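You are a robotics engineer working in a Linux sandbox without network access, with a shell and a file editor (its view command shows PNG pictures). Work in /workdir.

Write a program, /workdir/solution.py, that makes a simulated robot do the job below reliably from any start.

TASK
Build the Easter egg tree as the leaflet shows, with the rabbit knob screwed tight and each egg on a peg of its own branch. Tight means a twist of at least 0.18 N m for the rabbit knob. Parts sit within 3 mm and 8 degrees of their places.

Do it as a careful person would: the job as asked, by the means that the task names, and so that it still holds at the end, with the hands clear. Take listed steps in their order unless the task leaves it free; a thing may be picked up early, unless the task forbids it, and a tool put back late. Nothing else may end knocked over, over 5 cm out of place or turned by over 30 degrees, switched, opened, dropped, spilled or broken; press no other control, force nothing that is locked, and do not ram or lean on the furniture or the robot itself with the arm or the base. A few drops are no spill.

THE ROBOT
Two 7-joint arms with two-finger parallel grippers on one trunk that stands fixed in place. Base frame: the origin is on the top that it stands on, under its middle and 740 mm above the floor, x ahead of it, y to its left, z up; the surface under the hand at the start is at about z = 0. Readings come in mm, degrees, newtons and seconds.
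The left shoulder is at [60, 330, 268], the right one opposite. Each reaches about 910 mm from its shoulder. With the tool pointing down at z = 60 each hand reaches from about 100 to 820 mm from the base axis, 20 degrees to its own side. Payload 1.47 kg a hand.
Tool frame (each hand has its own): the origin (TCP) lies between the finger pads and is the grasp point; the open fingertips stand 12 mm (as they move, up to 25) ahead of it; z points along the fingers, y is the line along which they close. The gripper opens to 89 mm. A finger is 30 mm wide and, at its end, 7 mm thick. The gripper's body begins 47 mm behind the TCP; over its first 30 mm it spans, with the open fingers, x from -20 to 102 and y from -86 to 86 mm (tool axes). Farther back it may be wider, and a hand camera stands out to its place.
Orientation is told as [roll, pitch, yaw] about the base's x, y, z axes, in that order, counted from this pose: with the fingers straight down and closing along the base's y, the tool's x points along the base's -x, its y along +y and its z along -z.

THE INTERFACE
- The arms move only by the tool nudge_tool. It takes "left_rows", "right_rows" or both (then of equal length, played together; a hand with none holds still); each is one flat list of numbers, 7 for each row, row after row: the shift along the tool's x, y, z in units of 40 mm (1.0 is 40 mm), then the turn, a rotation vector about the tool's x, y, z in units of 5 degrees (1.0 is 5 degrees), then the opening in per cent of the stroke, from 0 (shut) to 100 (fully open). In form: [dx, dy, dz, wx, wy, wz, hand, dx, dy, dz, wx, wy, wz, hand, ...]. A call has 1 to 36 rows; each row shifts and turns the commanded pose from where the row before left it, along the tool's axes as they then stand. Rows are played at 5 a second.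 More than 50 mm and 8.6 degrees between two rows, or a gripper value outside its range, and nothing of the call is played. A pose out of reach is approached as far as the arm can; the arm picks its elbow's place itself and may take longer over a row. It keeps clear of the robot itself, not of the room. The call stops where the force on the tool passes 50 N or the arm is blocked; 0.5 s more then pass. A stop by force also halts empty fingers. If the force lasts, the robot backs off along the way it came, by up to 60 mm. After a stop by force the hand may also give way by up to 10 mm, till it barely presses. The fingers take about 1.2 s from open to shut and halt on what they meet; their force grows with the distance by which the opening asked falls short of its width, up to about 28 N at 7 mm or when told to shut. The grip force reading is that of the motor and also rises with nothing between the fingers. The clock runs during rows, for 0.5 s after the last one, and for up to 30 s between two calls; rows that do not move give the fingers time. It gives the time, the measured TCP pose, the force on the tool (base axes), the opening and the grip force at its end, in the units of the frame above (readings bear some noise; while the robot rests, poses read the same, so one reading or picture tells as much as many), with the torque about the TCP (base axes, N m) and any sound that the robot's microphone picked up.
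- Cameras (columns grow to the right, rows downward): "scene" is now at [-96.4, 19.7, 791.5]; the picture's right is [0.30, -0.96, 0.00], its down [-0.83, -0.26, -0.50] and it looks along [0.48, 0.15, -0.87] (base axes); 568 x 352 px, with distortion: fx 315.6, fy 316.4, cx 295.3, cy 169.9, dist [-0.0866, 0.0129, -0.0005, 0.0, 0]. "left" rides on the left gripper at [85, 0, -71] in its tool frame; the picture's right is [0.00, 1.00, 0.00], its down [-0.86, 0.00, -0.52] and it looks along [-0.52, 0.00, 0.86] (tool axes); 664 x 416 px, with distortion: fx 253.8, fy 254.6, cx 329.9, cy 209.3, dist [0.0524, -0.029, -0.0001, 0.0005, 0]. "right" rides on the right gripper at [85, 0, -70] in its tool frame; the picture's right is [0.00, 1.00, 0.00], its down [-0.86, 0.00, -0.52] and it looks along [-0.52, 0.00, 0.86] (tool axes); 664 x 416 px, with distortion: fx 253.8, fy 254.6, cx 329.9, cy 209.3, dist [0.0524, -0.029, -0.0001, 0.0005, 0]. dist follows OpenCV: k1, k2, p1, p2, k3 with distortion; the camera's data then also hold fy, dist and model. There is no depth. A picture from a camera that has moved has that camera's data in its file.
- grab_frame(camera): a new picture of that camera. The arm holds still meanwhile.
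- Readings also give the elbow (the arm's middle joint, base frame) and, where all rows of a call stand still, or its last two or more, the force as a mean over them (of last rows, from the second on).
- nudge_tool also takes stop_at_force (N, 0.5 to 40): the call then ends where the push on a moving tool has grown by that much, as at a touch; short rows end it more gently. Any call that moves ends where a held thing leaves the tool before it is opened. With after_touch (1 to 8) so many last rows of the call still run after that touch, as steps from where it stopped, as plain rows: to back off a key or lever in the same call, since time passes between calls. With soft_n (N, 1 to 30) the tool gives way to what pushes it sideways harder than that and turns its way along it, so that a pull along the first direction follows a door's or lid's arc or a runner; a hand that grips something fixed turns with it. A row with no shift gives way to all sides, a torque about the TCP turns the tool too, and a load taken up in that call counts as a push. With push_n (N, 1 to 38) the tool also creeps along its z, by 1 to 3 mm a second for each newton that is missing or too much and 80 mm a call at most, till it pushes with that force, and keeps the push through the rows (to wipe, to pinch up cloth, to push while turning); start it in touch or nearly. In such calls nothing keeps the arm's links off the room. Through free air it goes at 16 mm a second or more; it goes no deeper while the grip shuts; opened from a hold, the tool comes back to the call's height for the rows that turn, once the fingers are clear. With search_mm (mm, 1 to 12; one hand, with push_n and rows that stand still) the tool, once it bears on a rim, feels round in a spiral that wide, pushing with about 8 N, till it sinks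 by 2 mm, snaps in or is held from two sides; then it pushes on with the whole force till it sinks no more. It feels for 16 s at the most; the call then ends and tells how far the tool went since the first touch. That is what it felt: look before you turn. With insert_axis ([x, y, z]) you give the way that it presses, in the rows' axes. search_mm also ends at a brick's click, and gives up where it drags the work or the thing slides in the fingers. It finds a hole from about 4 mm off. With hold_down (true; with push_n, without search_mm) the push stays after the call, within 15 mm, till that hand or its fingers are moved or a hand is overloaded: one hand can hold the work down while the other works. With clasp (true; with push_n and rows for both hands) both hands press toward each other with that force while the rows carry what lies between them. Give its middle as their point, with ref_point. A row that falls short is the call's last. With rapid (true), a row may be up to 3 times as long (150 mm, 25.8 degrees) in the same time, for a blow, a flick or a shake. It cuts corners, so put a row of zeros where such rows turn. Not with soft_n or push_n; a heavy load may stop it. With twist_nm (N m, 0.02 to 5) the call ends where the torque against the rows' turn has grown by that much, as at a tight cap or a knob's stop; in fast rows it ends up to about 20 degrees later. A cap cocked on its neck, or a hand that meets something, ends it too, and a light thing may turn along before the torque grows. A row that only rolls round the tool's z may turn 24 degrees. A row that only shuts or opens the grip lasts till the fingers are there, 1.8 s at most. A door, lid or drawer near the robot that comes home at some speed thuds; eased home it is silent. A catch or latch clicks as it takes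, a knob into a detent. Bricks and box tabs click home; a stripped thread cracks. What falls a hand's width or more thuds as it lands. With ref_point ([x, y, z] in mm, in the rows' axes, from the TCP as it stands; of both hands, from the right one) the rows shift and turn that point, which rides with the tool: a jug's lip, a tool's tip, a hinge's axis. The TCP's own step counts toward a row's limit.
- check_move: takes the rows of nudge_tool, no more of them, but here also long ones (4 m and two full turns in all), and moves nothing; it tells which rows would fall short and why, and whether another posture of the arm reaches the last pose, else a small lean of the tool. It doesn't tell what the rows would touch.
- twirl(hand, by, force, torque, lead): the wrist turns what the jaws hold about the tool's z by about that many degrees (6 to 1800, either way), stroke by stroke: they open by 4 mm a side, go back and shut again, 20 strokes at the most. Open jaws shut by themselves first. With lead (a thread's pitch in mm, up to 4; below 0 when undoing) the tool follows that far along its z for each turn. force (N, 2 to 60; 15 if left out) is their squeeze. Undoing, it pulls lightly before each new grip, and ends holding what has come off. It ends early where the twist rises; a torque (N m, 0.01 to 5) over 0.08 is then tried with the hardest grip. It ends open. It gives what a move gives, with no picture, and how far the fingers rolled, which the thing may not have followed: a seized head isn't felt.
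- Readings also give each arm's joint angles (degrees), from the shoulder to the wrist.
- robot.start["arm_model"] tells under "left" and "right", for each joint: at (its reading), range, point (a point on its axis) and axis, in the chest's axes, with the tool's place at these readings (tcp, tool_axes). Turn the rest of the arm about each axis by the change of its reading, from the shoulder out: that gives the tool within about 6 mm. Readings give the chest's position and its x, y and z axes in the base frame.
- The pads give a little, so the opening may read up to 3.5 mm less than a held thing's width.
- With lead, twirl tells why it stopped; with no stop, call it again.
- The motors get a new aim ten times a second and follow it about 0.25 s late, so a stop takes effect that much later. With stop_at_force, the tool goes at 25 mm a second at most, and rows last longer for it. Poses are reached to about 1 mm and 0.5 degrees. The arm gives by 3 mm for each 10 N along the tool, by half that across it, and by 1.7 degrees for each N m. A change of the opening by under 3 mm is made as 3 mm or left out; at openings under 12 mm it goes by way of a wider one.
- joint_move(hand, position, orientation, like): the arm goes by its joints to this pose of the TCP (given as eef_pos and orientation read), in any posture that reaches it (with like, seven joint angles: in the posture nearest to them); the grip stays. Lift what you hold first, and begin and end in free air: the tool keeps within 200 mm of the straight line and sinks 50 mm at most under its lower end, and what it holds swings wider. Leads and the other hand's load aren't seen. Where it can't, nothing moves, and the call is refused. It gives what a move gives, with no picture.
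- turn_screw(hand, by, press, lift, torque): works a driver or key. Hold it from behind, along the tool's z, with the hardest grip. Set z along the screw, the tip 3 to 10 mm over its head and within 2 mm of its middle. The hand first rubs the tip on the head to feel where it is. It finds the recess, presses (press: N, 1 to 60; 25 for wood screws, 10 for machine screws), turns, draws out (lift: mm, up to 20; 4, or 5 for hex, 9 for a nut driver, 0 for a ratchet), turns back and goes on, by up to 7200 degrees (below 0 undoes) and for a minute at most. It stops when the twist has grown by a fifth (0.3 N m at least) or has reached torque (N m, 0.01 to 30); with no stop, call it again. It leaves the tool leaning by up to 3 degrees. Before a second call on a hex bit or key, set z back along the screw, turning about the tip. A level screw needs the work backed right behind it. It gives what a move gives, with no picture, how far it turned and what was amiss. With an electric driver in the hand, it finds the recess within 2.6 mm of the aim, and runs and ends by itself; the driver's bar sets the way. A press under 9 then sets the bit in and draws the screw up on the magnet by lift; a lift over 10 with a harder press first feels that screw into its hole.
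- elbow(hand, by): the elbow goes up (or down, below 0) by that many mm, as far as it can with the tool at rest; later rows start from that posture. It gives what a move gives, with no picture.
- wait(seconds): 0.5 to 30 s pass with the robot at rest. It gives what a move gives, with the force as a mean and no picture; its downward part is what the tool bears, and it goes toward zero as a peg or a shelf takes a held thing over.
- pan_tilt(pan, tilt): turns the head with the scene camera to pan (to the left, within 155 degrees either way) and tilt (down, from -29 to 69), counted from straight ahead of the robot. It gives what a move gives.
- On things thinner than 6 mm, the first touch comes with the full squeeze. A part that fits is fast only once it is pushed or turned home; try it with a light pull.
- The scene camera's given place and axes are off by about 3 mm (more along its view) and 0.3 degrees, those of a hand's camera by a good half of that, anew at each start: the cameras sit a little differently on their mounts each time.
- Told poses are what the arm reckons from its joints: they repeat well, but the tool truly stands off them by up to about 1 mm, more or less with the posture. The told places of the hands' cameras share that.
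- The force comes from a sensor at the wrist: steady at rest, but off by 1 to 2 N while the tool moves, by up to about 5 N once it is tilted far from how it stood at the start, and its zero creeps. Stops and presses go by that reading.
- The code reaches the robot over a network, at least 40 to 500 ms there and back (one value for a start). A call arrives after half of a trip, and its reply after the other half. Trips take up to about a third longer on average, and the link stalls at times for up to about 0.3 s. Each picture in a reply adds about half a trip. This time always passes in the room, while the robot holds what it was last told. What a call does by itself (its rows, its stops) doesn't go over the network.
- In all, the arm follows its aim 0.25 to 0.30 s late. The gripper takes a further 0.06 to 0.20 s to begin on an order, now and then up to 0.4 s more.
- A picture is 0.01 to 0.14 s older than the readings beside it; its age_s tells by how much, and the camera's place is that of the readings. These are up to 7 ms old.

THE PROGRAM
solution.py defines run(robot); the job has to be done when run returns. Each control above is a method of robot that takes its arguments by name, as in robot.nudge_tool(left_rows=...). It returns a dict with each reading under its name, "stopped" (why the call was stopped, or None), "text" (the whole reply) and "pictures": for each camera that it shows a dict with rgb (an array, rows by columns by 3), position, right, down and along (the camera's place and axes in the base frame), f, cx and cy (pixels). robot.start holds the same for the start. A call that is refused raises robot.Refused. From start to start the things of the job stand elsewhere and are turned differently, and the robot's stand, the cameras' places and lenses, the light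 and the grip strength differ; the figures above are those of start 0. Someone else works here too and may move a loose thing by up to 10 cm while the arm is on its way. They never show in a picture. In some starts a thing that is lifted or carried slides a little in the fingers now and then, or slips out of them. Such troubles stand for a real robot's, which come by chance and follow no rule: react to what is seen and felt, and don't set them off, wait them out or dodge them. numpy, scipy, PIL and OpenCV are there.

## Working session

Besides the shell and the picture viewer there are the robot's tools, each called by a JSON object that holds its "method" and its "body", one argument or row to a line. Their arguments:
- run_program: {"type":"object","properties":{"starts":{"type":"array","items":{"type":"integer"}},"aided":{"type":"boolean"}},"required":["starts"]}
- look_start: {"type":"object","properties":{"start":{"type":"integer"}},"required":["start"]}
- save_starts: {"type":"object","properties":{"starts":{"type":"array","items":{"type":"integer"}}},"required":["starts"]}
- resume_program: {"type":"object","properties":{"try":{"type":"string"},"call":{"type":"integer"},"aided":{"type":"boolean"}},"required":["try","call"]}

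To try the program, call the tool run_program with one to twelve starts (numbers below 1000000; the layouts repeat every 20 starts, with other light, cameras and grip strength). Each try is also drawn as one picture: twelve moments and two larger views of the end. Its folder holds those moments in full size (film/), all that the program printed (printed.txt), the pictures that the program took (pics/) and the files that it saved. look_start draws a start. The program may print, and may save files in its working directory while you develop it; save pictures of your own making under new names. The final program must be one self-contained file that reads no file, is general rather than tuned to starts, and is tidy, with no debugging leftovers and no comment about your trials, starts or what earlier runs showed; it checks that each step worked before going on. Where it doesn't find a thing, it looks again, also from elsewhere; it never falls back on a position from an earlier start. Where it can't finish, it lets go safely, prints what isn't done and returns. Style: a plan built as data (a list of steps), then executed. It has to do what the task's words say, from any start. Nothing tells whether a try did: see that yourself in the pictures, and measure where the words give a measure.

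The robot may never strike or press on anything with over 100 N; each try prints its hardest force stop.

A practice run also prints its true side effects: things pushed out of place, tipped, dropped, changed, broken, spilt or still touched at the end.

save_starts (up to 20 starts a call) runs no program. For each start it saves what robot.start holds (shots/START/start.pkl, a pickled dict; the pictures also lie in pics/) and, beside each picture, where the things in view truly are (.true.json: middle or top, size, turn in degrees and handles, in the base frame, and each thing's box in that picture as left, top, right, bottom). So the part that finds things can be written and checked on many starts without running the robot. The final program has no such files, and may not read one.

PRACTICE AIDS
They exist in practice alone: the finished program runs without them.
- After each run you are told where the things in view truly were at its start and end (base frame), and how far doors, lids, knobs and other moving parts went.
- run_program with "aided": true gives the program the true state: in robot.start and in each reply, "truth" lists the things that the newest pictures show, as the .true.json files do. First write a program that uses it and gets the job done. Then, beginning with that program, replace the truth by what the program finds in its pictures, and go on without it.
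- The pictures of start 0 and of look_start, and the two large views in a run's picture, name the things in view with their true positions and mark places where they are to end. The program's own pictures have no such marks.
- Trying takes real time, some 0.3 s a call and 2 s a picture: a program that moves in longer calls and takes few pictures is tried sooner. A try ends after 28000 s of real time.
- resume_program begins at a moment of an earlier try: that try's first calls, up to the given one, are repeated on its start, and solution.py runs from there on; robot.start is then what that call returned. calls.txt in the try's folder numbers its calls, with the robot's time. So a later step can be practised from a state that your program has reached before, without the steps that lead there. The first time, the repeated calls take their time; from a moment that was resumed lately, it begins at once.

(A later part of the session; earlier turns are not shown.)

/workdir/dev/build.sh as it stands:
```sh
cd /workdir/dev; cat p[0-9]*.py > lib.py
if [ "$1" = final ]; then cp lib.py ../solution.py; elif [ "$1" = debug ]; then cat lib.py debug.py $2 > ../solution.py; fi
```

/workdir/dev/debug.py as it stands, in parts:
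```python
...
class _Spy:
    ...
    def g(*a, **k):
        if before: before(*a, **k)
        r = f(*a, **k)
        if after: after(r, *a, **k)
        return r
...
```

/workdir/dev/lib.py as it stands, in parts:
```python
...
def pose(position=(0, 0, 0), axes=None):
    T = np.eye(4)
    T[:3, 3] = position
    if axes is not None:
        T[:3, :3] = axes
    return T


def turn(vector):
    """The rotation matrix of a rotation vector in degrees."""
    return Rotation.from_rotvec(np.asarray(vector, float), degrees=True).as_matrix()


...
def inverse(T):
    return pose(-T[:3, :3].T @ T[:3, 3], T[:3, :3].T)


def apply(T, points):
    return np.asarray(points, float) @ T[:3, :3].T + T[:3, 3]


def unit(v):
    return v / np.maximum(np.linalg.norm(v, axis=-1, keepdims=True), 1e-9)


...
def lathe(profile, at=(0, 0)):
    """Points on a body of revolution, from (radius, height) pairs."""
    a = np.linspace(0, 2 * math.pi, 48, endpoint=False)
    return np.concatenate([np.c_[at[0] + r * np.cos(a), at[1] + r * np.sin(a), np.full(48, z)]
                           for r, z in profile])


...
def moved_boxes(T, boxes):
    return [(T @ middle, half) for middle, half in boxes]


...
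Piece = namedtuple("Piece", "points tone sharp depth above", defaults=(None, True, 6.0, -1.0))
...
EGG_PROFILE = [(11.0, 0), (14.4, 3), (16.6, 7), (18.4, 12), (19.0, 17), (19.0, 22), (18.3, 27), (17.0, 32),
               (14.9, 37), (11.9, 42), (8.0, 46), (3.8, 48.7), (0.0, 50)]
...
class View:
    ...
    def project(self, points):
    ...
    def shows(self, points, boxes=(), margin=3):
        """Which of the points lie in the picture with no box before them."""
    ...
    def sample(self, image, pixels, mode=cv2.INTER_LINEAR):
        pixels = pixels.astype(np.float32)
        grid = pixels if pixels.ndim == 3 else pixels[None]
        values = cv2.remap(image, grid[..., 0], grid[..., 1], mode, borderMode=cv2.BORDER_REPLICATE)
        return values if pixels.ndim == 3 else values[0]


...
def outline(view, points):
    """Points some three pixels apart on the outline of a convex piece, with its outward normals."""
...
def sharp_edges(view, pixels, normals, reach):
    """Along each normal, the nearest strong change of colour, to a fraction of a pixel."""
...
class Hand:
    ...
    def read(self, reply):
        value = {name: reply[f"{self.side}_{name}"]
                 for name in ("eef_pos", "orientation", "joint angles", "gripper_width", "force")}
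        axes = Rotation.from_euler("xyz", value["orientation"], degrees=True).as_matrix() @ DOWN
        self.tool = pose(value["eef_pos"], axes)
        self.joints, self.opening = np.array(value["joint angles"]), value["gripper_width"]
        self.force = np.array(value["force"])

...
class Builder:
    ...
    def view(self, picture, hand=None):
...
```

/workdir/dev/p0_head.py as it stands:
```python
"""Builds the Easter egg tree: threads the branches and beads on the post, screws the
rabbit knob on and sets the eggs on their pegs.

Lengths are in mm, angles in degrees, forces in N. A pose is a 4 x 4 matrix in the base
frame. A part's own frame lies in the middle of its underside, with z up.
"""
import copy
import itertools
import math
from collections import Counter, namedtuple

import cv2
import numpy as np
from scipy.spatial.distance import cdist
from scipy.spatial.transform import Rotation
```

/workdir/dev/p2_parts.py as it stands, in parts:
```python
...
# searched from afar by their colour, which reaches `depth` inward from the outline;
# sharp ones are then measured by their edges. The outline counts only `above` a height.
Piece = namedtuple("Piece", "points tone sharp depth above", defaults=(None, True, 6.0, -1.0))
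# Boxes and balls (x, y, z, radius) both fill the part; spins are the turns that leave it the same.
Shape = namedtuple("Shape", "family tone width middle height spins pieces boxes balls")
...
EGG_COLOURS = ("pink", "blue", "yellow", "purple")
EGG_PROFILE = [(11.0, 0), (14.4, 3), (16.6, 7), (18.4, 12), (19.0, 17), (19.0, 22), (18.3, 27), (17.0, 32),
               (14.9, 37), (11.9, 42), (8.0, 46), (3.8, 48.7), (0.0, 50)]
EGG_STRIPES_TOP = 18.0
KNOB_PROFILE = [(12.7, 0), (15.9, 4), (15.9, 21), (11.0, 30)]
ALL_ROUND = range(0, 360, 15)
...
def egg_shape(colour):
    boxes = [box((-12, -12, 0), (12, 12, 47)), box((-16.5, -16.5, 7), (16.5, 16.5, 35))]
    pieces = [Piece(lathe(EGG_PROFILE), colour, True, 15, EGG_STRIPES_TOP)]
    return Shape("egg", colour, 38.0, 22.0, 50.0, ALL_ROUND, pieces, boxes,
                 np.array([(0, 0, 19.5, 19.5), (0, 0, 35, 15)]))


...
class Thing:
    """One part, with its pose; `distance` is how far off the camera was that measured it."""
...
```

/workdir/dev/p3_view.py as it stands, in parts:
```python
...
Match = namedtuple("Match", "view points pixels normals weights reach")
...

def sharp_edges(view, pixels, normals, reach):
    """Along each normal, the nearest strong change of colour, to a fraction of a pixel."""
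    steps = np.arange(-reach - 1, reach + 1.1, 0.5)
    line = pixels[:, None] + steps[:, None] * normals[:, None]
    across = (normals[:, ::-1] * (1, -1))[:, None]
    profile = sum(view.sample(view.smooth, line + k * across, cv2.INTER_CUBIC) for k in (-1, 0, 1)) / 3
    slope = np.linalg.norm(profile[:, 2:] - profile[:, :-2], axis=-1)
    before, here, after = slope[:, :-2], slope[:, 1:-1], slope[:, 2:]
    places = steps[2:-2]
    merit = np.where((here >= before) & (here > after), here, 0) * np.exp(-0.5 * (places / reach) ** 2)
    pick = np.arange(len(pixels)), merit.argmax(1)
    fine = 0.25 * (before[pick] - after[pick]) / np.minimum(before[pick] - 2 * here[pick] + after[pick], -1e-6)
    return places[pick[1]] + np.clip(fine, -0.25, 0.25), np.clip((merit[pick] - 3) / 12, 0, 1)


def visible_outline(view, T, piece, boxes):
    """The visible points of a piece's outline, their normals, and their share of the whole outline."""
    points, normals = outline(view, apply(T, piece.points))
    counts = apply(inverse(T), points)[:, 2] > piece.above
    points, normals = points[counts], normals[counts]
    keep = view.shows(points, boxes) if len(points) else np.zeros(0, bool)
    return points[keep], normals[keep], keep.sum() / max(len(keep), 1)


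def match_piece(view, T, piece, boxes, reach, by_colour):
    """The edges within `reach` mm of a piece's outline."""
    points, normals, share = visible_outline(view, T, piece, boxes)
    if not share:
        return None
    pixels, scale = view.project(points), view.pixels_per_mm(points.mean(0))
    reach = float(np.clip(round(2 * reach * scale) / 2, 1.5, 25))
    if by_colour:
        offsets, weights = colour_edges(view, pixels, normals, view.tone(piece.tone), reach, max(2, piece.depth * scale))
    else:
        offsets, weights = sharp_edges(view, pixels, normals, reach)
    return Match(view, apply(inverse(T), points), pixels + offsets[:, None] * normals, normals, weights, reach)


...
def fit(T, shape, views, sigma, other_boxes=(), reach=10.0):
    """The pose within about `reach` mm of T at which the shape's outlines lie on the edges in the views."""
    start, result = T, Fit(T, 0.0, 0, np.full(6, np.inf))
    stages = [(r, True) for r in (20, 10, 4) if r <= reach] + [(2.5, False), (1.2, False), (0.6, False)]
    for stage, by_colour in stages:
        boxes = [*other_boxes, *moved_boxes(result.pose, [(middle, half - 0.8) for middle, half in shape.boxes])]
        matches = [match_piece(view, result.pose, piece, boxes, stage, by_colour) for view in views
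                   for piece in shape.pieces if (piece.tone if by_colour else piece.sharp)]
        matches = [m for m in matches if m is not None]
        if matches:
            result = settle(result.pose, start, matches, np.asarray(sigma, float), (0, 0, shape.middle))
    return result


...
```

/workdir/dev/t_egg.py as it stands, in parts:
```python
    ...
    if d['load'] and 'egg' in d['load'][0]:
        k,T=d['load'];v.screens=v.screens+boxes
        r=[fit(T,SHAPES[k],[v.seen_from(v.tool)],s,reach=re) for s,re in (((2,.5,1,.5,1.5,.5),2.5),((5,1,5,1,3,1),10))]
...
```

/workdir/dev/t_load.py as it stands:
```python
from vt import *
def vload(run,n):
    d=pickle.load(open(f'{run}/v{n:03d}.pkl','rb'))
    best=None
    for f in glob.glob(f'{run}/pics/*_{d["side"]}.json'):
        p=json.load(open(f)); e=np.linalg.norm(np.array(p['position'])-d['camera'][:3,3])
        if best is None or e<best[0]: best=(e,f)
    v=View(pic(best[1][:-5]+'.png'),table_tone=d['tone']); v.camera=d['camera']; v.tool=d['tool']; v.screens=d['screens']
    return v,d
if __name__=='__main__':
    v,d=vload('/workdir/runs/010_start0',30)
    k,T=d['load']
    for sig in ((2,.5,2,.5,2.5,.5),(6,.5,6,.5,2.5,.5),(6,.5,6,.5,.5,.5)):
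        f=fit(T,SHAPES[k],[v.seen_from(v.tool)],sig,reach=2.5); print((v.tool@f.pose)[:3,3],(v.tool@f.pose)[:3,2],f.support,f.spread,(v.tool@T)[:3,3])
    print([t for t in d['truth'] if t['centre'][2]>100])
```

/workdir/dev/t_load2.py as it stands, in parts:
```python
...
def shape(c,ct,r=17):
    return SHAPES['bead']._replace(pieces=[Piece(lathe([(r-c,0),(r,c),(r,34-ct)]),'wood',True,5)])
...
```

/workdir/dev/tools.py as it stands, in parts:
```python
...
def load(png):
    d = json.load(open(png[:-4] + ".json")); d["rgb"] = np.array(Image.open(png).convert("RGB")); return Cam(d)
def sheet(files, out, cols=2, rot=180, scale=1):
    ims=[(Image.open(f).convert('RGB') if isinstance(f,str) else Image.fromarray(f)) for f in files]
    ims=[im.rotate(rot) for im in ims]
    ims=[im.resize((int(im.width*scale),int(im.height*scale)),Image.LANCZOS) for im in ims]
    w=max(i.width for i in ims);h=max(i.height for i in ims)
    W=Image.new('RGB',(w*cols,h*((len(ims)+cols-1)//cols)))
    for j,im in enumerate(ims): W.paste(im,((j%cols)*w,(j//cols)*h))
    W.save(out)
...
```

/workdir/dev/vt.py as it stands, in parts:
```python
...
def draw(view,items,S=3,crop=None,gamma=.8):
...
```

View /workdir/pics/z.png

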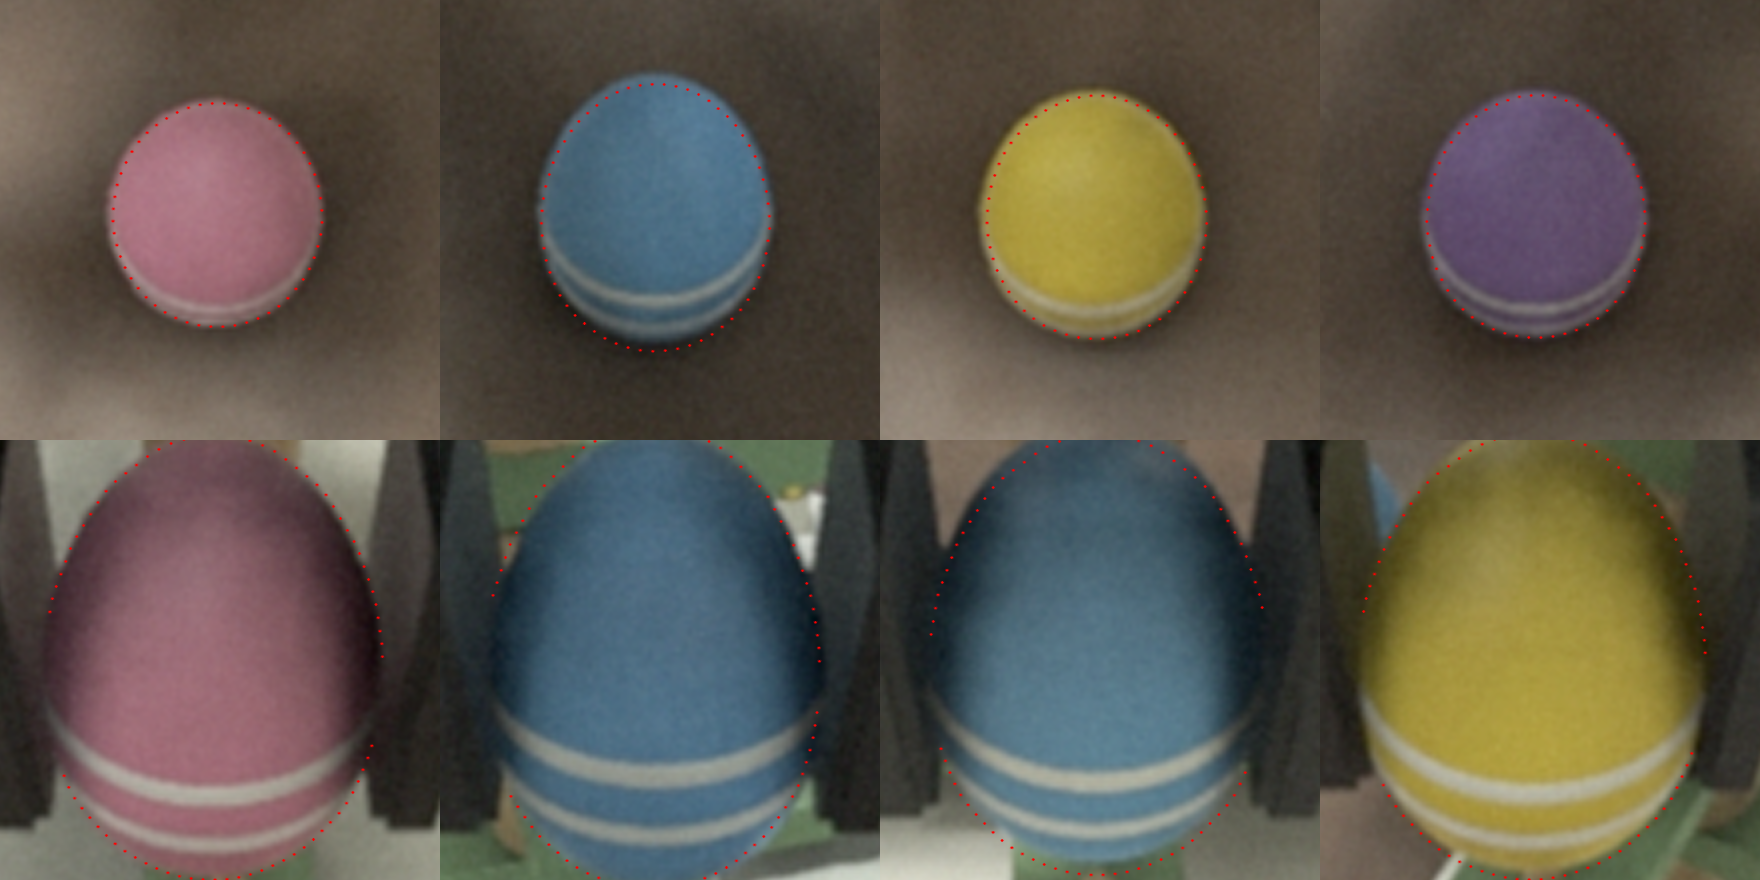

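```bash
cd /workdir/dev; cat > t_egg4.py <<'E'
from t_load import *
from scipy.optimize import least_squares
run='/workdir/runs/014_start0';items=[]
for n in (148,162,177,192,206,220,234,249,154,168,183,198,212,226,240,255):
    v,d=vload(run,n);tr=d['truth']
    things=[Thing(k,T) for k,T,l in d['things']]
    if d['load']:
        k,T=d['load'];t=min(tr,key=lambda t:np.linalg.norm(t['centre']-apply(v.tool@T,(0,0,25))))
        T=v.tool@T;T[:3,3]+=t['centre']-apply(T,(0,0,25))
    else:
        t=min([t for t in tr if 'egg' in t['name'] and 'foot' not in t['name']],key=lambda t:np.linalg.norm((t['centre']-v.tool[:3,3])[:2]));T=pose((*t['centre'][:2],0))
    items.append([v,T,bool(d['load'])])
pickle.dump(items,open('eggs.pkl','wb'))
# brightness along the meridian that faces the camera
import matplotlib; matplotlib.use('Agg')
E
sed -i '$d' t_egg4.py; cat >> t_egg4.py <<'E'
zs=np.arange(0,30,.1);pr=np.array(EGG_PROFILE);r=np.interp(zs,pr[:,1],pr[:,0])
for v,T,held in items:
    e=unit(apply(inverse(T),v.eye)*(1,1,0));P=apply(T,r[:,None]*e+zs[:,None]*Z)
    w=v.sample(v.smooth.min(-1),v.project(P),cv2.INTER_CUBIC);g=np.gradient(w)
    pk=[i for i in range(1,len(g)-1) if abs(g[i])>.25*abs(g).max() and abs(g[i])>=abs(g[i-1]) and abs(g[i])>abs(g[i+1])]
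    print(held,[round(zs[i]*np.sign(g[i]),1).item() for i in pk])
E
python3 t_egg4.py
```

```text
False [0.2, 0.5, -1.9, -2.9, -5.5, -5.7, -6.0, -6.4, -6.8, -7.0, -10.1, -10.3, -10.5, -10.7, -10.9, 13.3, 13.8, 14.0, 14.2, 14.4, 14.6, 15.5, 16.6, 17.1, 17.3, 17.8, 18.2, 18.4, 22.8, 23.3, 23.7, 24.0, 24.5, -25.9, -26.5, -26.8, -27.1, -27.6, -28.1, -28.3]
False [0.9, -2.8, -3.3, -3.6, -4.0, -4.3, -4.6, -4.9, -5.3, -5.6, -5.9, -6.3, -6.6, -6.9, 9.4, 10.3, 12.1, 12.7, 13.3, 14.0, 14.5, 14.7, 15.0, -17.7, -18.1, -18.5, -18.9, -19.4, 21.8, 22.4, 23.7, -25.0, -25.9, -26.1, -26.4, -26.9, -27.2]
False [-0.5, -0.8, 14.6, 16.4, 16.7, 17.5, 17.8, 18.0, 18.5, -20.6, -21.7, -22.1, 23.9, 24.4, 24.9, 25.2, 25.7, 26.0, -27.8, -28.3, -28.6, -29.3]
False [0.6, 1.0, -2.6, -2.9, -3.2, -3.6, -4.0, -4.4, -4.7, -5.1, -5.5, 12.7, 13.4, 14.1, 14.7, 15.4, 16.1, -19.5, -19.8, 23.3, -26.4, -27.1, -27.8, -28.0]
False [1.0, 1.3, -2.9, 13.8, 22.5, 23.2, 23.4, 24.1, -27.2, -28.1, -29.2]
False [1.5, 1.9, 2.1, 12.2, 13.4, -17.3, -17.6, -18.0, -18.3, -18.6, 20.1, 20.5, 20.9, 21.3, 21.8, 22.1, 22.5, 23.4, -25.9, -27.1, -28.1]
False [0.8, -2.2, -2.9, -3.6, -4.0, -4.5, -4.9, -5.1, -5.6, -6.1, -6.7, 12.1, 13.2, 14.3, 14.8, 15.1, 15.9, -18.7, -19.0, -19.4, -19.7, -20.1, -20.5, 22.7, 23.8, 24.0, -26.5, -27.7, -28.5]
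False [-1.9, -2.3, -2.6, 15.7, 16.6, 17.0, 17.3, 17.6, 17.9, 18.2, 18.5, 18.8, 24.6, 24.9, -28.2, -29.4]
True [-2.9, 20.4, 21.1, 22.1, 24.5, 25.1, -26.3, 27.4, -28.4, 29.0]
True [14.7, 15.5, -17.4, -18.0, -18.7, 22.8, 23.0, 23.3, 23.8, 24.5, -26.1, -26.5]
True [13.4, 14.2, 14.5, 14.8, -16.2, -16.9, -17.4, -17.9, 22.4, 22.8, -25.2, -25.6, -26.1]
True [16.8, 17.2, 17.5, 18.1, -19.8, -20.2, -20.4, -21.1, 24.2, 24.8, 25.1, -27.5, -27.8, -28.3]
True [16.3, 17.1, -18.7, -19.4, -20.0, 23.4, 24.0, 24.5, 25.0, -26.2, -26.7, -27.2, -27.6]
True [15.6, 16.0, 16.5, 16.7, 17.0, 17.4, -18.9, -19.3, -19.6, -20.1, -20.3, 23.6, 24.1, 24.6, 25.2, -26.4, -26.9, -27.4, -27.8]
True [17.5, 18.1, 18.8, -20.4, -21.0, -21.7, 24.7, 25.2, 25.5, -27.9, -28.3, -28.7]
True [16.5, 17.1, 17.4, -19.5, -20.2, 24.1, 24.5, -27.2, -27.7]
```

```bash
cd /workdir/dev; cat > t_egg5.py <<'E'
from t_load import *
from scipy.optimize import least_squares
items=pickle.load(open('eggs.pkl','rb'))
pr=np.array(EGG_PROFILE);zs=pr[:,1].copy()
def rad(par,z): return np.interp(z,zs,par[:len(zs)])
def ring(par,z): return lathe([(rad(par,z),z)])
def bodies(par):
    prof=np.c_[par[:len(zs)],zs];prof[-1,0]=0;prof[-1,1]=par[len(zs)-1]
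    return [lathe(prof)]+[lathe([(rad(par,z),z)]) for z in par[len(zs):]]
def Tof(T,q): return pose(T[:3,3]+q[:3],turn((q[3],q[4],0))@T[:3,:3])
par=np.r_[pr[:,0],26.7,23.8,19.0,16.2];par[len(zs)-1]=50;par0=par.copy()
Q=np.zeros((len(items),5))
def edges(v,T,par,reach):
    out=[]
    for j,b in enumerate(bodies(par)):
        pts,n=outline(v,apply(T,b));ok=v.shows(pts)
        loc=apply(inverse(T),pts);e=apply(inverse(T),v.eye)
        if j: ok&=(unit(loc*(1,1,0))*unit(e-loc)).sum(1)>.3
        if not ok.any(): continue
        px=v.project(pts[ok]);n=n[ok]
        if j:
            st=np.arange(-reach,reach+.01,.25);prof=v.sample(v.smooth.min(-1),px[:,None]+st[:,None]*n[:,None],cv2.INTER_CUBIC)
            g=(prof[:,4:]-prof[:,:-4])*(1 if j%2 else -1);o=st[2:-2][g.argmax(1)];w=np.clip(g.max(1)/10,0,1)
        else: o,w=sharp_edges(v,px,n,reach)
        out.append((j,loc[ok],px+o[:,None]*n,n,w))
    return out
for it,reach in enumerate((4,3,2,1.5,1.5)):
    E=[edges(v,Tof(T,q),par,reach*(1 if h else .8)) for (v,T,h),q in zip(items,Q)];cur=par.copy()
    def res(x):
        p=x[:len(par)];q=x[len(par):].reshape(-1,5);R=[(p-par0)/1.0*.3]
        for (v,T,h),qq,e in zip(items,q,E):
            for j,loc,px,n,w in e:
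                L=loc.copy()
                if j: L[:,2]=p[len(zs)+j-1];L[:,:2]=unit(loc[:,:2])*rad(p,L[0,2])
                else:
                    a=np.r_[p[:len(zs)-1]-cur[:len(zs)-1],0];L[:,:2]+=unit(loc[:,:2])*np.interp(L[:,2],zs,a)[:,None];L[:,2]+=np.interp(L[:,2],zs[-2:],(0,p[len(zs)-1]-cur[len(zs)-1]))
                R.append(w*((v.project(apply(Tof(T,qq),L))-px)*n).sum(1)*(1 if h or not j else .3))
            R.append(qq/((.7,.7,.7,.6,.6) if h else (.7,.7,.4,.1,.1)))
        return np.concatenate(R)
    r=least_squares(res,np.r_[par,Q.ravel()],loss='soft_l1',f_scale=.4,max_nfev=8)
    par=r.x[:len(par)];Q=r.x[len(par):].reshape(-1,5);print(par,np.median(abs(r.fun)))
print(Q)
ims=[]
for i in (0,2,4,6,8,10,11,13):
    v,T,h=items[i];ims.append(np.ascontiguousarray(draw(v,[(Tof(T,Q[i]),[Piece(b) for b in bodies(par)],[])],3,crop=140)[::-1,::-1]))
sheet(ims,'/workdir/pics/z.png',4,0)
E
time python3 t_egg5.py
```

```text
[11.   13.88 16.13 18.29 19.17 19.38 18.59 17.21 15.06 12.17  8.51  4.31 50.   26.84 24.08 18.98 15.91] 0.18429560858405936
[11.   14.22 16.53 18.43 19.36 19.46 18.59 17.21 15.09 12.19  8.57  4.38 50.   26.36 23.61 18.51 15.22] 0.14425691793027248
[11.   14.08 16.41 18.36 19.33 19.46 18.61 17.24 15.15 12.28  8.76  4.61 50.   26.54 23.8  18.72 15.48] 0.13939142857702702
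[11.   14.02 16.45 18.36 19.3  19.46 18.61 17.26 15.14 12.28  8.8   4.6  50.   26.57 23.84 18.73 15.49] 0.13011493080851366
[11.   13.95 16.43 18.36 19.31 19.46 18.61 17.26 15.15 12.29  8.83  4.69 50.   26.63 23.88 18.81 15.6 ] 0.12844491250281512
[[-0.44  0.05  0.03 -0.   -0.  ]
 [-1.   -0.16  0.08 -0.   -0.  ]
 [-0.74 -1.52  0.01 -0.01  0.  ]
 [-0.6  -0.17  0.41 -0.   -0.01]
 [-0.69  0.27  0.16 -0.01 -0.  ]
 [-0.18 -0.43  0.19 -0.   -0.  ]
 [-0.3   0.01  0.35 -0.01 -0.  ]
 [-1.66 -0.36  0.01  0.   -0.01]
 [-0.31  1.6  -0.66  0.01  0.  ]
 [-0.01  0.36 -0.75 -0.06 -0.21]
 [-0.42 -0.45 -0.81 -0.14 -0.11]
 [-1.22 -0.06  0.26  0.17  0.04]
 [-0.88  0.59 -0.46 -0.24 -0.19]
 [-0.21  0.75 -0.19 -0.27  0.01]
 [-1.78  0.35  0.08 -0.09 -0.04]
 [-1.76 -0.33 -1.    0.36  0.18]]
real	0m21.073s
user	0m23.508s
sys	0m0.200s
```

View /workdir/pics/z.png

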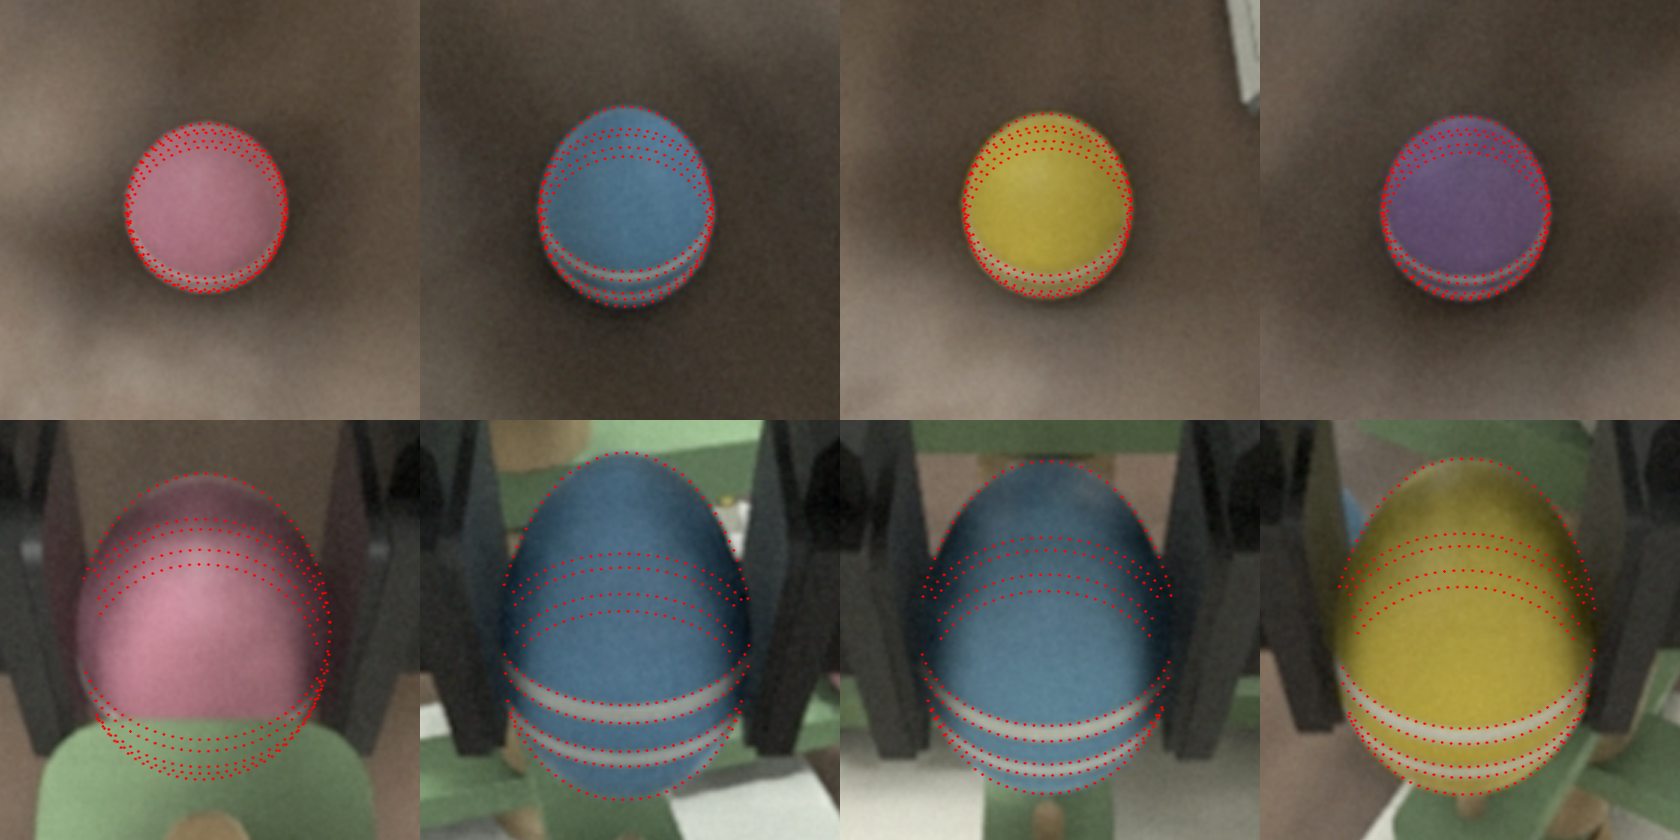

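```bash
cd /workdir/dev; python3 - <<'E'
import re
s=open('p2_parts.py').read()
s=s.replace('''# sharp ones are then measured by their edges. The outline counts only `above` a height.
Piece = namedtuple("Piece", "points tone sharp depth above", defaults=(None, True, 6.0, -1.0))''','''# sharp ones are then measured by their edges. The outline counts only `above` a height.
# A painted piece is a light ring round the part, of which only the near side shows.
Piece = namedtuple("Piece", "points tone sharp depth above painted", defaults=(None, True, 6.0, -1.0, False))''')
s=s.replace('''EGG_PROFILE = [(11.0, 0), (14.4, 3), (16.6, 7), (18.4, 12), (19.0, 17), (19.0, 22), (18.3, 27), (17.0, 32),
               (14.9, 37), (11.9, 42), (8.0, 46), (3.8, 48.7), (0.0, 50)]
EGG_STRIPES_TOP = 18.0
''','''EGG_PROFILE = [(11.0, 0), (13.9, 3), (16.4, 7), (18.3, 12), (19.2, 17), (19.3, 22), (18.55, 27), (17.2, 32),
               (15.1, 37), (12.25, 42), (8.75, 46), (4.6, 48.7), (0.0, 50)]
EGG_STRIPES = [(19.3, 17.2), (18.9, 25.25)]
''')
s=s.replace('''    pieces = [Piece(lathe(EGG_PROFILE), colour, True, 15, EGG_STRIPES_TOP)]
''','''    pieces = [Piece(lathe(EGG_PROFILE), colour, True, 15, above=19),
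              Piece(lathe([(18.6, 26.6)]), colour, False, 15, painted=True),
              *(Piece(lathe([stripe]), painted=True) for stripe in EGG_STRIPES)]
''')
open('p2_parts.py','w').write(s)
s=open('p3_view.py').read()
s=s.replace('''def sharp_edges(view, pixels, normals, reach):
    """Along each normal, the nearest strong change of colour, to a fraction of a pixel."""
    steps = np.arange(-reach - 1, reach + 1.1, 0.5)
    line = pixels[:, None] + steps[:, None] * normals[:, None]
    across = (normals[:, ::-1] * (1, -1))[:, None]
    profile = sum(view.sample(view.smooth, line + k * across, cv2.INTER_CUBIC) for k in (-1, 0, 1)) / 3
    slope = np.linalg.norm(profile[:, 2:] - profile[:, :-2], axis=-1)
    before, here, after = slope[:, :-2], slope[:, 1:-1], slope[:, 2:]
    places = steps[2:-2]
''','''def sharp_edges(view, pixels, normals, reach, stripe=0.0):
    """Along each normal, the nearest strong change of colour, or the middle of a light stripe of that width."""
    span = max(1, round(2 * stripe))
    steps = np.arange(-reach - (span + 1) / 2, reach + (span + 1) / 2 + 0.1, 0.5)
    line = pixels[:, None] + steps[:, None] * normals[:, None]
    across = (normals[:, ::-1] * (1, -1))[:, None]
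    profile = sum(view.sample(view.smooth, line + k * across, cv2.INTER_CUBIC) for k in (-1, 0, 1)) / 3
    if stripe:
        pale = gaussian_filter1d(profile.min(-1), span / 4, axis=1)
        slope = pale[:, span:-span] - (pale[:, 2 * span:] + pale[:, :-2 * span]) / 2
    else:
        slope = np.linalg.norm(profile[:, 2:] - profile[:, :-2], axis=-1)
    before, here, after = slope[:, :-2], slope[:, 1:-1], slope[:, 2:]
    places = steps[span + 1:-span - 1]
''')
s=s.replace('''    counts = apply(inverse(T), points)[:, 2] > piece.above
''','''    own, eye = apply(inverse(T), points), apply(inverse(T), view.eye)
    counts = (unit(own * (1, 1, 0)) * unit(eye - own)).sum(1) > 0.3 if piece.painted else own[:, 2] > piece.above
''')
s=s.replace('''    reach = float(np.clip(round(2 * reach * scale) / 2, 1.5, 25))
''','''    if piece.painted and scale < 1:
        return None
    reach = float(np.clip(round(2 * reach * scale) / 2, 1.5, 25))
''')
s=s.replace('''offsets, weights = sharp_edges(view, pixels, normals, reach)
    return Match(view, apply''','''offsets, weights = sharp_edges(view, pixels, normals, reach, 1.8 * scale * piece.painted)
    return Match(view, apply''')
s=s.replace('''    for stage, by_colour in stages:
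        boxes = [*other_boxes, *moved_boxes(result.pose, [(middle, half - 0.8) for middle, half in shape.boxes])]
''','''    own_boxes = [] if shape.spins is ALL_ROUND else [(middle, half - 0.8) for middle, half in shape.boxes]
    for stage, by_colour in stages:
        boxes = [*other_boxes, *moved_boxes(result.pose, own_boxes)]
''')
open('p3_view.py','w').write(s)
s=open('p0_head.py').read()
s=s.replace("from scipy.spatial.distance","from scipy.ndimage import gaussian_filter1d\nfrom scipy.spatial.distance")
open('p0_head.py','w').write(s)
s=open('t_egg.py').read()
s=s.replace("k,T=d['load'];v.screens=v.screens+boxes","k,T=d['load'];v.screens=v.screens+boxes")
open('t_egg.py','w').write(s)
E
sh build.sh; python3 t_egg.py 014_start0; python3 t_det2.py > det3.txt; diff det_new.txt det3.txt
```

```text
148 table pink egg [-0.29 -0.41] [-0.29 -0.41] [-0.29 -0.41] [-0.28 -0.41] [-0.29 -0.41] 1.0 1.0
154 held pink egg [-0.29 -0.17 -0.57] s=0.75 n=44 err=[-1.46  0.46  0.14] [-0.92 -0.15 -1.02] s=0.80 n=44 err=[-2.04  0.43  0.47]
162 table pink egg [ 0.06 -1.01] [ 0.06 -1.01] [ 0.06 -1.01] [ 0.06 -1.01] [ 0.06 -1.01] 1.0 1.0
168 held pink egg [-0.31 -0.   -0.24] s=0.98 n=90 err=[-0.42  0.16  0.66] [ 8.96 -0.27  5.05] s=0.35 n=98 err=[ 9.15  0.34 -4.64]
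177 table blue egg [-1.54 -0.1 ] [-1.54 -0.1 ] [-1.54 -0.1 ] [-1.54 -0.1 ] [-1.54 -0.11] 1.0 1.0
183 held blue egg [ 1.34 -0.11 -0.72] s=0.94 n=93 err=[ 0.37 -0.55  0.73] [10.53 -0.05  3.69] s=0.44 n=105 err=[10.75 -0.6  -5.46]
192 table blue egg [-0.46 -0.61] [-0.46 -0.6 ] [-0.46 -0.61] [-0.46 -0.61] [-0.46 -0.61] 1.0 1.0
198 held blue egg [ 0.5  -0.   -0.13] s=0.87 n=89 err=[-1.24  0.31 -0.31] [ 8.17 -0.08  5.24] s=0.41 n=95 err=[ 7.71  0.42 -5.59]
206 table yellow egg [-0.47 -0.7 ] [-0.47 -0.7 ] [-0.47 -0.7 ] [-0.47 -0.71] [-0.47 -0.71] 1.0 1.0
212 held yellow egg [0.41 0.01 0.12] s=0.31 n=90 err=[-7.    0.53  0.22] [ 5.83 -0.02 -0.2 ] s=0.86 n=92 err=[-1.19  0.62  0.52]
220 table yellow egg [ 0.19 -0.27] [ 0.19 -0.27] [ 0.19 -0.27] [ 0.19 -0.27] [ 0.19 -0.27] 1.0 1.0
226 held yellow egg [0.04 0.12 0.14] s=0.32 n=90 err=[-7.02 -0.16  0.19] [5.83 0.18 0.12] s=0.92 n=92 err=[-0.95 -0.19  0.2 ]
234 table purple egg [-0.42 -0.26] [-0.42 -0.26] [-0.42 -0.27] [-0.42 -0.27] [-0.42 -0.27] 1.0 1.0
240 held purple egg [ 0.34 -0.03 -0.58] s=0.88 n=89 err=[-1.88  0.31 -0.18] [9.74 0.25 5.64] s=0.52 n=94 err=[ 8.16  0.15 -6.42]
249 table purple egg [-1.31 -1.24] [-1.3  -1.25] [-1.31 -1.25] [-1.31 -1.24] [-1.31 -1.24] 1.0 1.0
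255 held purple egg [-0.   -0.2  -0.59] s=0.97 n=94 err=[-1.72  0.3   0.89] [ 9.56 -0.39  6.01] s=0.46 n=100 err=[ 8.47  0.4  -5.71]
1,20c1,20
< 0 15 1.9 ['MISS blue egg [137.0, -42.0, 25.0]', 'MISS short branch [284.0, 345.0, 13.0]', 'EXTRA rabbit knob [225. 111.  16.] up=False d=408'] [1.7 1.8 3.7]
< 1 14 1.6 ['MISS long branch [252.0, 326.0, 13.0]', 'MISS bead [226.0, -419.0, 17.0]', 'MISS blue egg [237.0, -578.0, 25.0]', 'EXTRA rabbit knob [ 304. -307.   16.] up=False d=424'] [3.5 4.1 4.9]
< 2 16 2.1 ['MISS blue egg [181.0, -316.0, 25.0]', 'MISS shortest branch [212.0, 419.0, 13.0]', 'EXTRA bead [ 516. -251.   16.] up=False d=801', 'EXTRA rabbit knob [429.  74.  16.] up=False d=389'] [2.7 2.7 2.9]
< 3 15 1.8 ['MISS longest branch [389.0, 312.0, 13.0]', 'MISS shortest branch [279.0, 387.0, 13.0]', 'EXTRA rabbit knob [ 465. -259.   16.] up=False d=480'] [2.6 2.8 3.9]
< 4 15 1.8 ['MISS longest branch [341.0, 311.0, 13.0]', 'MISS shortest branch [363.0, 376.0, 13.0]', 'EXTRA rabbit knob [ 355. -164.   16.] up=False d=352'] [2.9 3.4 3.5]
< 5 15 1.8 ['MISS longest branch [389.0, 262.0, 13.0]', 'MISS long branch [372.0, 437.0, 13.0]', 'EXTRA rabbit knob [ 451. -158.   16.] up=False d=456'] [1.9 3.  6.5]
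< 6 17 2.0 ['EXTRA rabbit knob [211. -54.  16.] up=False d=880'] [4.8 5.4 6.3]
< 7 15 2.2 ['MISS longest branch [315.0, 308.0, 13.0]', 'MISS purple egg [222.0, -309.0, 25.0]', 'EXTRA rabbit knob [450. -53.  16.] up=False d=347'] [6.6 8.4 8.8]
< 8 14 1.9 ['MISS longest branch [502.0, 405.0, 13.0]', 'MISS long branch [183.0, 480.0, 13.0]', 'MISS blue egg [141.0, 16.0, 25.0]', 'EXTRA rabbit knob [257.  78.  16.] up=False d=410'] [3.1 5.2 7.8]
< 9 13 1.9 ['MISS long branch [475.0, 408.0, 13.0]', 'MISS short branch [166.0, 49.0, 13.0]', 'MISS purple egg [159.0, -333.0, 25.0]'] [2.  3.7 4.1]
< 10 13 2.0 ['MISS pink egg [255.0, -357.0, 25.0]', 'MISS long branch [321.0, 482.0, 13.0]', 'MISS bead [115.0, -14.0, 17.0]', 'MISS blue egg [238.0, -428.0, 25.0]', 'EXTRA rabbit knob [186.  80.  16.] up=False d=863'] [3.  3.2 3.2]
< 11 15 1.7 ['MISS long branch [273.0, 619.0, 13.0]', 'MISS short branch [293.0, 366.0, 13.0]', 'MISS shortest branch [350.0, 480.0, 13.0]', 'EXTRA rabbit knob [ 317. -312.   16.] up=False d=388', 'EXTRA bead [ 522. -188.   16.] up=False d=393'] [5.9 6.1 6.1]
< 12 15 1.6 ['MISS long branch [372.0, 333.0, 13.0]'] [2.1 2.2 2.9]
< 13 14 1.6 ['MISS pink egg [319.0, -456.0, 25.0]', 'MISS long branch [520.0, 483.0, 13.0]'] [ 1.8  2.9 15.9]
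< 14 13 1.6 ['MISS longest branch [345.0, 331.0, 13.0]', 'MISS pink egg [225.0, -358.0, 25.0]', 'MISS long branch [179.0, 456.0, 13.0]', 'MISS shortest branch [328.0, 627.0, 13.0]', 'EXTRA rabbit knob [411. 246.  16.] up=False d=349'] [ 9.5  9.5 10.3]
< 15 16 2.7 ['MISS long branch [198.0, 512.0, 13.0]', 'EXTRA rabbit knob [491. 166.  16.] up=False d=392'] [6.9 8.  8.4]
< 16 17 1.7 ['EXTRA rabbit knob [ 654. -433.   16.] up=False d=1684'] [4.1 5.  5.6]
< 17 14 2.0 ['MISS long branch [274.0, 477.0, 13.0]', 'MISS short branch [193.0, 226.0, 13.0]', 'MISS purple egg [313.0, -383.0, 25.0]', 'EXTRA rabbit knob [236.  26.  16.] up=False d=898'] [2.3 2.8 5.1]
< 18 15 2.2 ['MISS blue egg [217.0, -370.0, 25.0]', 'MISS purple egg [261.0, -543.0, 25.0]', 'EXTRA rabbit knob [ 441. -381.   16.] up=False d=429'] [2.5 3.6 6. ]
< 19 14 1.7 ['MISS longest branch [414.0, 521.0, 13.0]', 'MISS long branch [388.0, 427.0, 13.0]', 'MISS shortest branch [315.0, 303.0, 13.0]', 'EXTRA rabbit knob [387. -71.  16.] up=False d=428'] [2.8 3.3 4. ]
---
> 0 15 1.9 ['MISS blue egg [137.0, -42.0, 25.0]', 'MISS short branch [284.0, 345.0, 13.0]', 'EXTRA rabbit knob [225. 111.  16.] up=False d=410'] [1.8 2.  3.7]
> 1 14 1.7 ['MISS long branch [252.0, 326.0, 13.0]', 'MISS bead [226.0, -419.0, 17.0]', 'MISS blue egg [237.0, -578.0, 25.0]', 'EXTRA rabbit knob [ 305. -307.   16.] up=False d=426'] [3.5 3.6 4.9]
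> 2 15 2.0 ['MISS blue egg [181.0, -316.0, 25.0]', 'MISS shortest branch [212.0, 419.0, 13.0]', 'EXTRA rabbit knob [428.  73.  16.] up=False d=389'] [2.  2.2 2.6]
> 3 15 1.9 ['MISS longest branch [389.0, 312.0, 13.0]', 'MISS shortest branch [279.0, 387.0, 13.0]', 'EXTRA rabbit knob [ 465. -258.   16.] up=False d=480'] [2.3 2.6 2.6]
> 4 15 1.9 ['MISS longest branch [341.0, 311.0, 13.0]', 'MISS shortest branch [363.0, 376.0, 13.0]', 'EXTRA rabbit knob [ 355. -164.   16.] up=False d=350'] [1.5 2.1 2.5]
> 5 15 2.1 ['MISS longest branch [389.0, 262.0, 13.0]', 'MISS long branch [372.0, 437.0, 13.0]', 'EXTRA rabbit knob [ 451. -158.   16.] up=False d=456'] [1.9 1.9 2.6]
> 6 17 1.8 ['EXTRA rabbit knob [205. -50.  16.] up=False d=880'] [3.1 3.2 3.5]
> 7 15 2.1 ['MISS longest branch [315.0, 308.0, 13.0]', 'MISS purple egg [222.0, -309.0, 25.0]', 'EXTRA rabbit knob [450. -53.  16.] up=False d=347'] [6.7 6.9 6.9]
> 8 14 1.9 ['MISS longest branch [502.0, 405.0, 13.0]', 'MISS long branch [183.0, 480.0, 13.0]', 'MISS blue egg [141.0, 16.0, 25.0]', 'EXTRA rabbit knob [257.  79.  16.] up=False d=409'] [1.9 2.1 7.8]
> 9 13 2.0 ['MISS long branch [475.0, 408.0, 13.0]', 'MISS short branch [166.0, 49.0, 13.0]', 'MISS purple egg [159.0, -333.0, 25.0]'] [2.  2.2 2.4]
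> 10 14 1.8 ['ATT pink egg d=375', 'MISS long branch [321.0, 482.0, 13.0]', 'MISS bead [115.0, -14.0, 17.0]', 'MISS blue egg [238.0, -428.0, 25.0]', 'EXTRA rabbit knob [184.  80.  16.] up=False d=863'] [3.  3.2 3.3]
> 11 14 1.7 ['MISS long branch [273.0, 619.0, 13.0]', 'MISS short branch [293.0, 366.0, 13.0]', 'MISS shortest branch [350.0, 480.0, 13.0]', 'EXTRA rabbit knob [ 316. -311.   16.] up=False d=388'] [6.1 6.6 7. ]
> 12 15 1.7 ['MISS long branch [372.0, 333.0, 13.0]'] [2.2 2.3 2.9]
> 13 14 1.6 ['MISS pink egg [319.0, -456.0, 25.0]', 'MISS long branch [520.0, 483.0, 13.0]'] [ 1.7  2.3 16.1]
> 14 13 1.7 ['MISS longest branch [345.0, 331.0, 13.0]', 'MISS pink egg [225.0, -358.0, 25.0]', 'MISS long branch [179.0, 456.0, 13.0]', 'ATT blue egg d=1141', 'MISS shortest branch [328.0, 627.0, 13.0]', 'EXTRA rabbit knob [411. 246.  16.] up=False d=349'] [ 9.7 11.  11.7]
> 15 16 2.5 ['MISS long branch [198.0, 512.0, 13.0]', 'EXTRA rabbit knob [491. 166.  16.] up=False d=391'] [7. 7. 8.]
> 16 17 2.0 ['ATT purple egg d=617', 'EXTRA rabbit knob [ 654. -433.   16.] up=False d=1684'] [5.  5.2 5.6]
> 17 14 2.2 ['MISS long branch [274.0, 477.0, 13.0]', 'MISS short branch [193.0, 226.0, 13.0]', 'MISS purple egg [313.0, -383.0, 25.0]', 'EXTRA rabbit knob [237.  28.  16.] up=False d=898'] [1.8 2.3 2.8]
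> 18 16 2.3 ['MISS blue egg [217.0, -370.0, 25.0]', 'ATT purple egg d=323', 'EXTRA rabbit knob [ 440. -381.   16.] up=False d=435'] [2.2 2.5 5.3]
> 19 14 1.8 ['MISS longest branch [414.0, 521.0, 13.0]', 'MISS long branch [388.0, 427.0, 13.0]', 'ATT yellow egg d=781', 'MISS shortest branch [315.0, 303.0, 13.0]', 'EXTRA rabbit knob [387. -71.  16.] up=False d=428'] [2.4 3.3 3.4]
```

```bash
cd /workdir/runs/014_start0; ls | head -80 | tr '\n' ' '; cat printed.txt | head -40; grep -n "twirl" -B6 -A6 log.txt | cut -c1-520; cat /workdir/dev/t_det.py
```

```text
calls.txt d122_load.jpg d136_foot.jpg d136_load.jpg d154_foot.jpg d154_load.jpg d154_longest.jpg d168_foot.jpg d168_load.jpg d168_longest.jpg d183_foot.jpg d183_load.jpg d183_long.jpg d198_foot.jpg d198_load.jpg d198_long.jpg d212_foot.jpg d212_load.jpg d212_short.jpg d226_foot.jpg d226_load.jpg d226_short.jpg d240_foot.jpg d240_load.jpg d240_shortest.jpg d255_foot.jpg d255_load.jpg d255_shortest.jpg film film.png log.txt pics printed.txt solution.py state111.pkl state143.pkl state158.pkl state172.pkl state187.pkl state202.pkl state216.pkl state230.pkl state244.pkl v116.pkl v122.pkl v130.pkl v136.pkl v148.pkl v154.pkl v162.pkl v168.pkl v177.pkl v183.pkl v192.pkl v198.pkl v206.pkl v212.pkl v220.pkl v226.pkl v234.pkl v240.pkl v249.pkl v255.pkl Done: rabbit knob
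Done: pink egg
Done: pink egg
Done: blue egg
Done: blue egg
Done: yellow egg
Done: yellow egg
Done: purple egg
Done: purple egg
50-   load True [  1.19   0.01  30.83 179.81  -0.05  -0.1 ] support 0.77 n=26 moved [ 0.92 -0.   -0.73  0.01  0.05  0.  ]
51-   refine foot [414.08 141.68   0.     0.     0.    83.72] was [414.27 142.3    0.     0.     0.    83.51] support 0.95 n=73 raw [413.98 141.74  -0.49   0.03  -0.02  83.72]
52-  #137 t=324 nudge r n=5  p=[412.2, 143.1, 244.8] o=[-0.2, -0.1, 173.8] F=[-0.6, 0.0, 0.6] M=[-0.01, -0.08, 0.01] w=31.6 q=[59, 23, -7, 84, 3, 73, 58] 
53-      lag [-0.66  1.39 -0.03] [ 0.03  0.15 -0.  ]
54-  #138 t=328 nudge r n=17 {'stop_at_force': 3} p=[412.3, 141.8, 233.5] o=[-0.2, -0.1, 173.9] F=[-0.6, 0.0, 0.9] M=[-0.01, -0.07, 0.04] w=31.6 q=[59, 23, -7, 86, 3, 71, 57] stopped in row 14 (right hand): the force on the tool changed by as much as was asked; the commanded pose now lies on the row's line, as far along as the tool got
55-      lag [-1.02  1.06 -0.15] [0.23 0.23 0.1 ]
56:  #139 t=392 twirl r n=0 {'by': 1800, 'force': 20, 'torque': 0.26, 'lead': 1.0} p=[414.0, 140.6, 231.1] o=[0.6, 0.4, 73.7] F=[-0.6, 0.0, 0.6] M=[0.01, -0.1, 0.02] w=47.3 q=[57, 24, -5, 85, 2, 72, 158] fingers rolled: 1000.0 | strokes: 7
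57:  #140 t=456 twirl r n=0 {'by': 1800, 'force': 20, 'torque': 0.26, 'lead': 1.0} p=[413.4, 140.7, 228.7] o=[0.0, -0.3, 73.5] F=[-0.3, 0.0, 0.6] M=[0.0, -0.04, 0.01] w=47.3 q=[55, 23, -2, 86, 1, 70, 159] fingers rolled: 900.0 | strokes: 6
58:  #141 t=492 twirl r n=0 {'by': 1800, 'force': 20, 'torque': 0.26, 'lead': 1.0} p=[414.0, 140.6, 228.2] o=[-0.4, -0.3, 167.2] F=[-0.4, 0.2, 0.7] M=[-0.01, -0.04, 0.01] w=46.8 q=[44, 23, 12, 87, -4, 70, 68] fingers rolled: 261.0 | strokes: 4 | stopped: the twist at the wrist rose to the torque asked for
59-  #142 t=493 nudge r n=2  p=[414.0, 140.6, 228.2] o=[-0.4, -0.3, 167.2] F=[-0.3, 0.1, 0.7] M=[0.0, -0.03, 0.01] w=46.8 q=[44, 23, 12, 87, -4, 70, 68] 
60-      lag [0. 0. 0.] [0. 0. 0.]
61-  #143 t=495 nudge r n=4  p=[413.4, 140.6, 270.9] o=[-0.5, -0.3, 167.2] F=[-0.1, 0.0, 0.8] M=[0.02, -0.02, 0.02] w=46.8 q=[44, 23, 12, 81, -4, 77, 68] 
62-      lag [-0.6  0.  -0.3] [ 0.1  -0.02 -0.  ]
63-Done: rabbit knob
64-  STATE 143 built 8
from vt import *
def arm_screens(st):
    chest=pose(st['chest position'],np.array(st['chest axes']).T);out=[0]
    for s in ('left','right'):
        c=Chain(st['arm_model'][s],chest)
        B=np.r_[c.balls(np.array([st[s+'_joint angles']]))[0],c.base_balls(110)[24::3],c.base_balls(110)[-1:]]
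        out.append((s,[box(b[:3]-b[3]*.9,b[:3]+b[3]*.9) for b in B],moved_boxes(toolpose(st,s),finger_boxes(88.8,2)+BODY_BOXES),moved_boxes(toolpose(st,s),CAMERA_BOXES)))
    return out
def views_of(st):
    A=arm_screens(st);V={}
    for s in ('scene','left','right'):
        v=View(st['pictures'][s])
        if s!='scene': v.camera=v.told@calibrate(v,toolpose(st,s),88.8)[0]
        v.screens=MAST_BOXES+[b for n,l,h,c in A[1:] for b in l+h+(c if n!=s else [])]
        v.table_tone=table_tone(v);V[s]=v
    return V
if __name__=='__main__':
  ims=[];strips=[]
  for i in range(20):
    st=pickle.load(open(f'../shots/{i}/start.pkl','rb'));V=views_of(st)
    t=time.time();L=find_leaflet(V.values());print(i,'leaflet',L,round(time.time()-t,2),[v.table_tone for v in V.values()])
    F=pose(L,turn((0,30,0)))
    v=min((V['left'],V['right']),key=lambda v:(not v.shows(apply(F,[(0,-170,50)]))[0],np.linalg.norm(v.eye-apply(F,(0,-170,50)))))
    ys,zs=np.meshgrid(np.arange(-40,-225,-.5),np.arange(110,-10,-.5));strips.append(v.sample(v.rgb,v.project(apply(F,np.stack([0*ys,ys,zs],-1))),cv2.INTER_CUBIC).clip(0,255).astype(np.uint8))
  sheet(strips,'../pics/a.png',5,rot=0)
```

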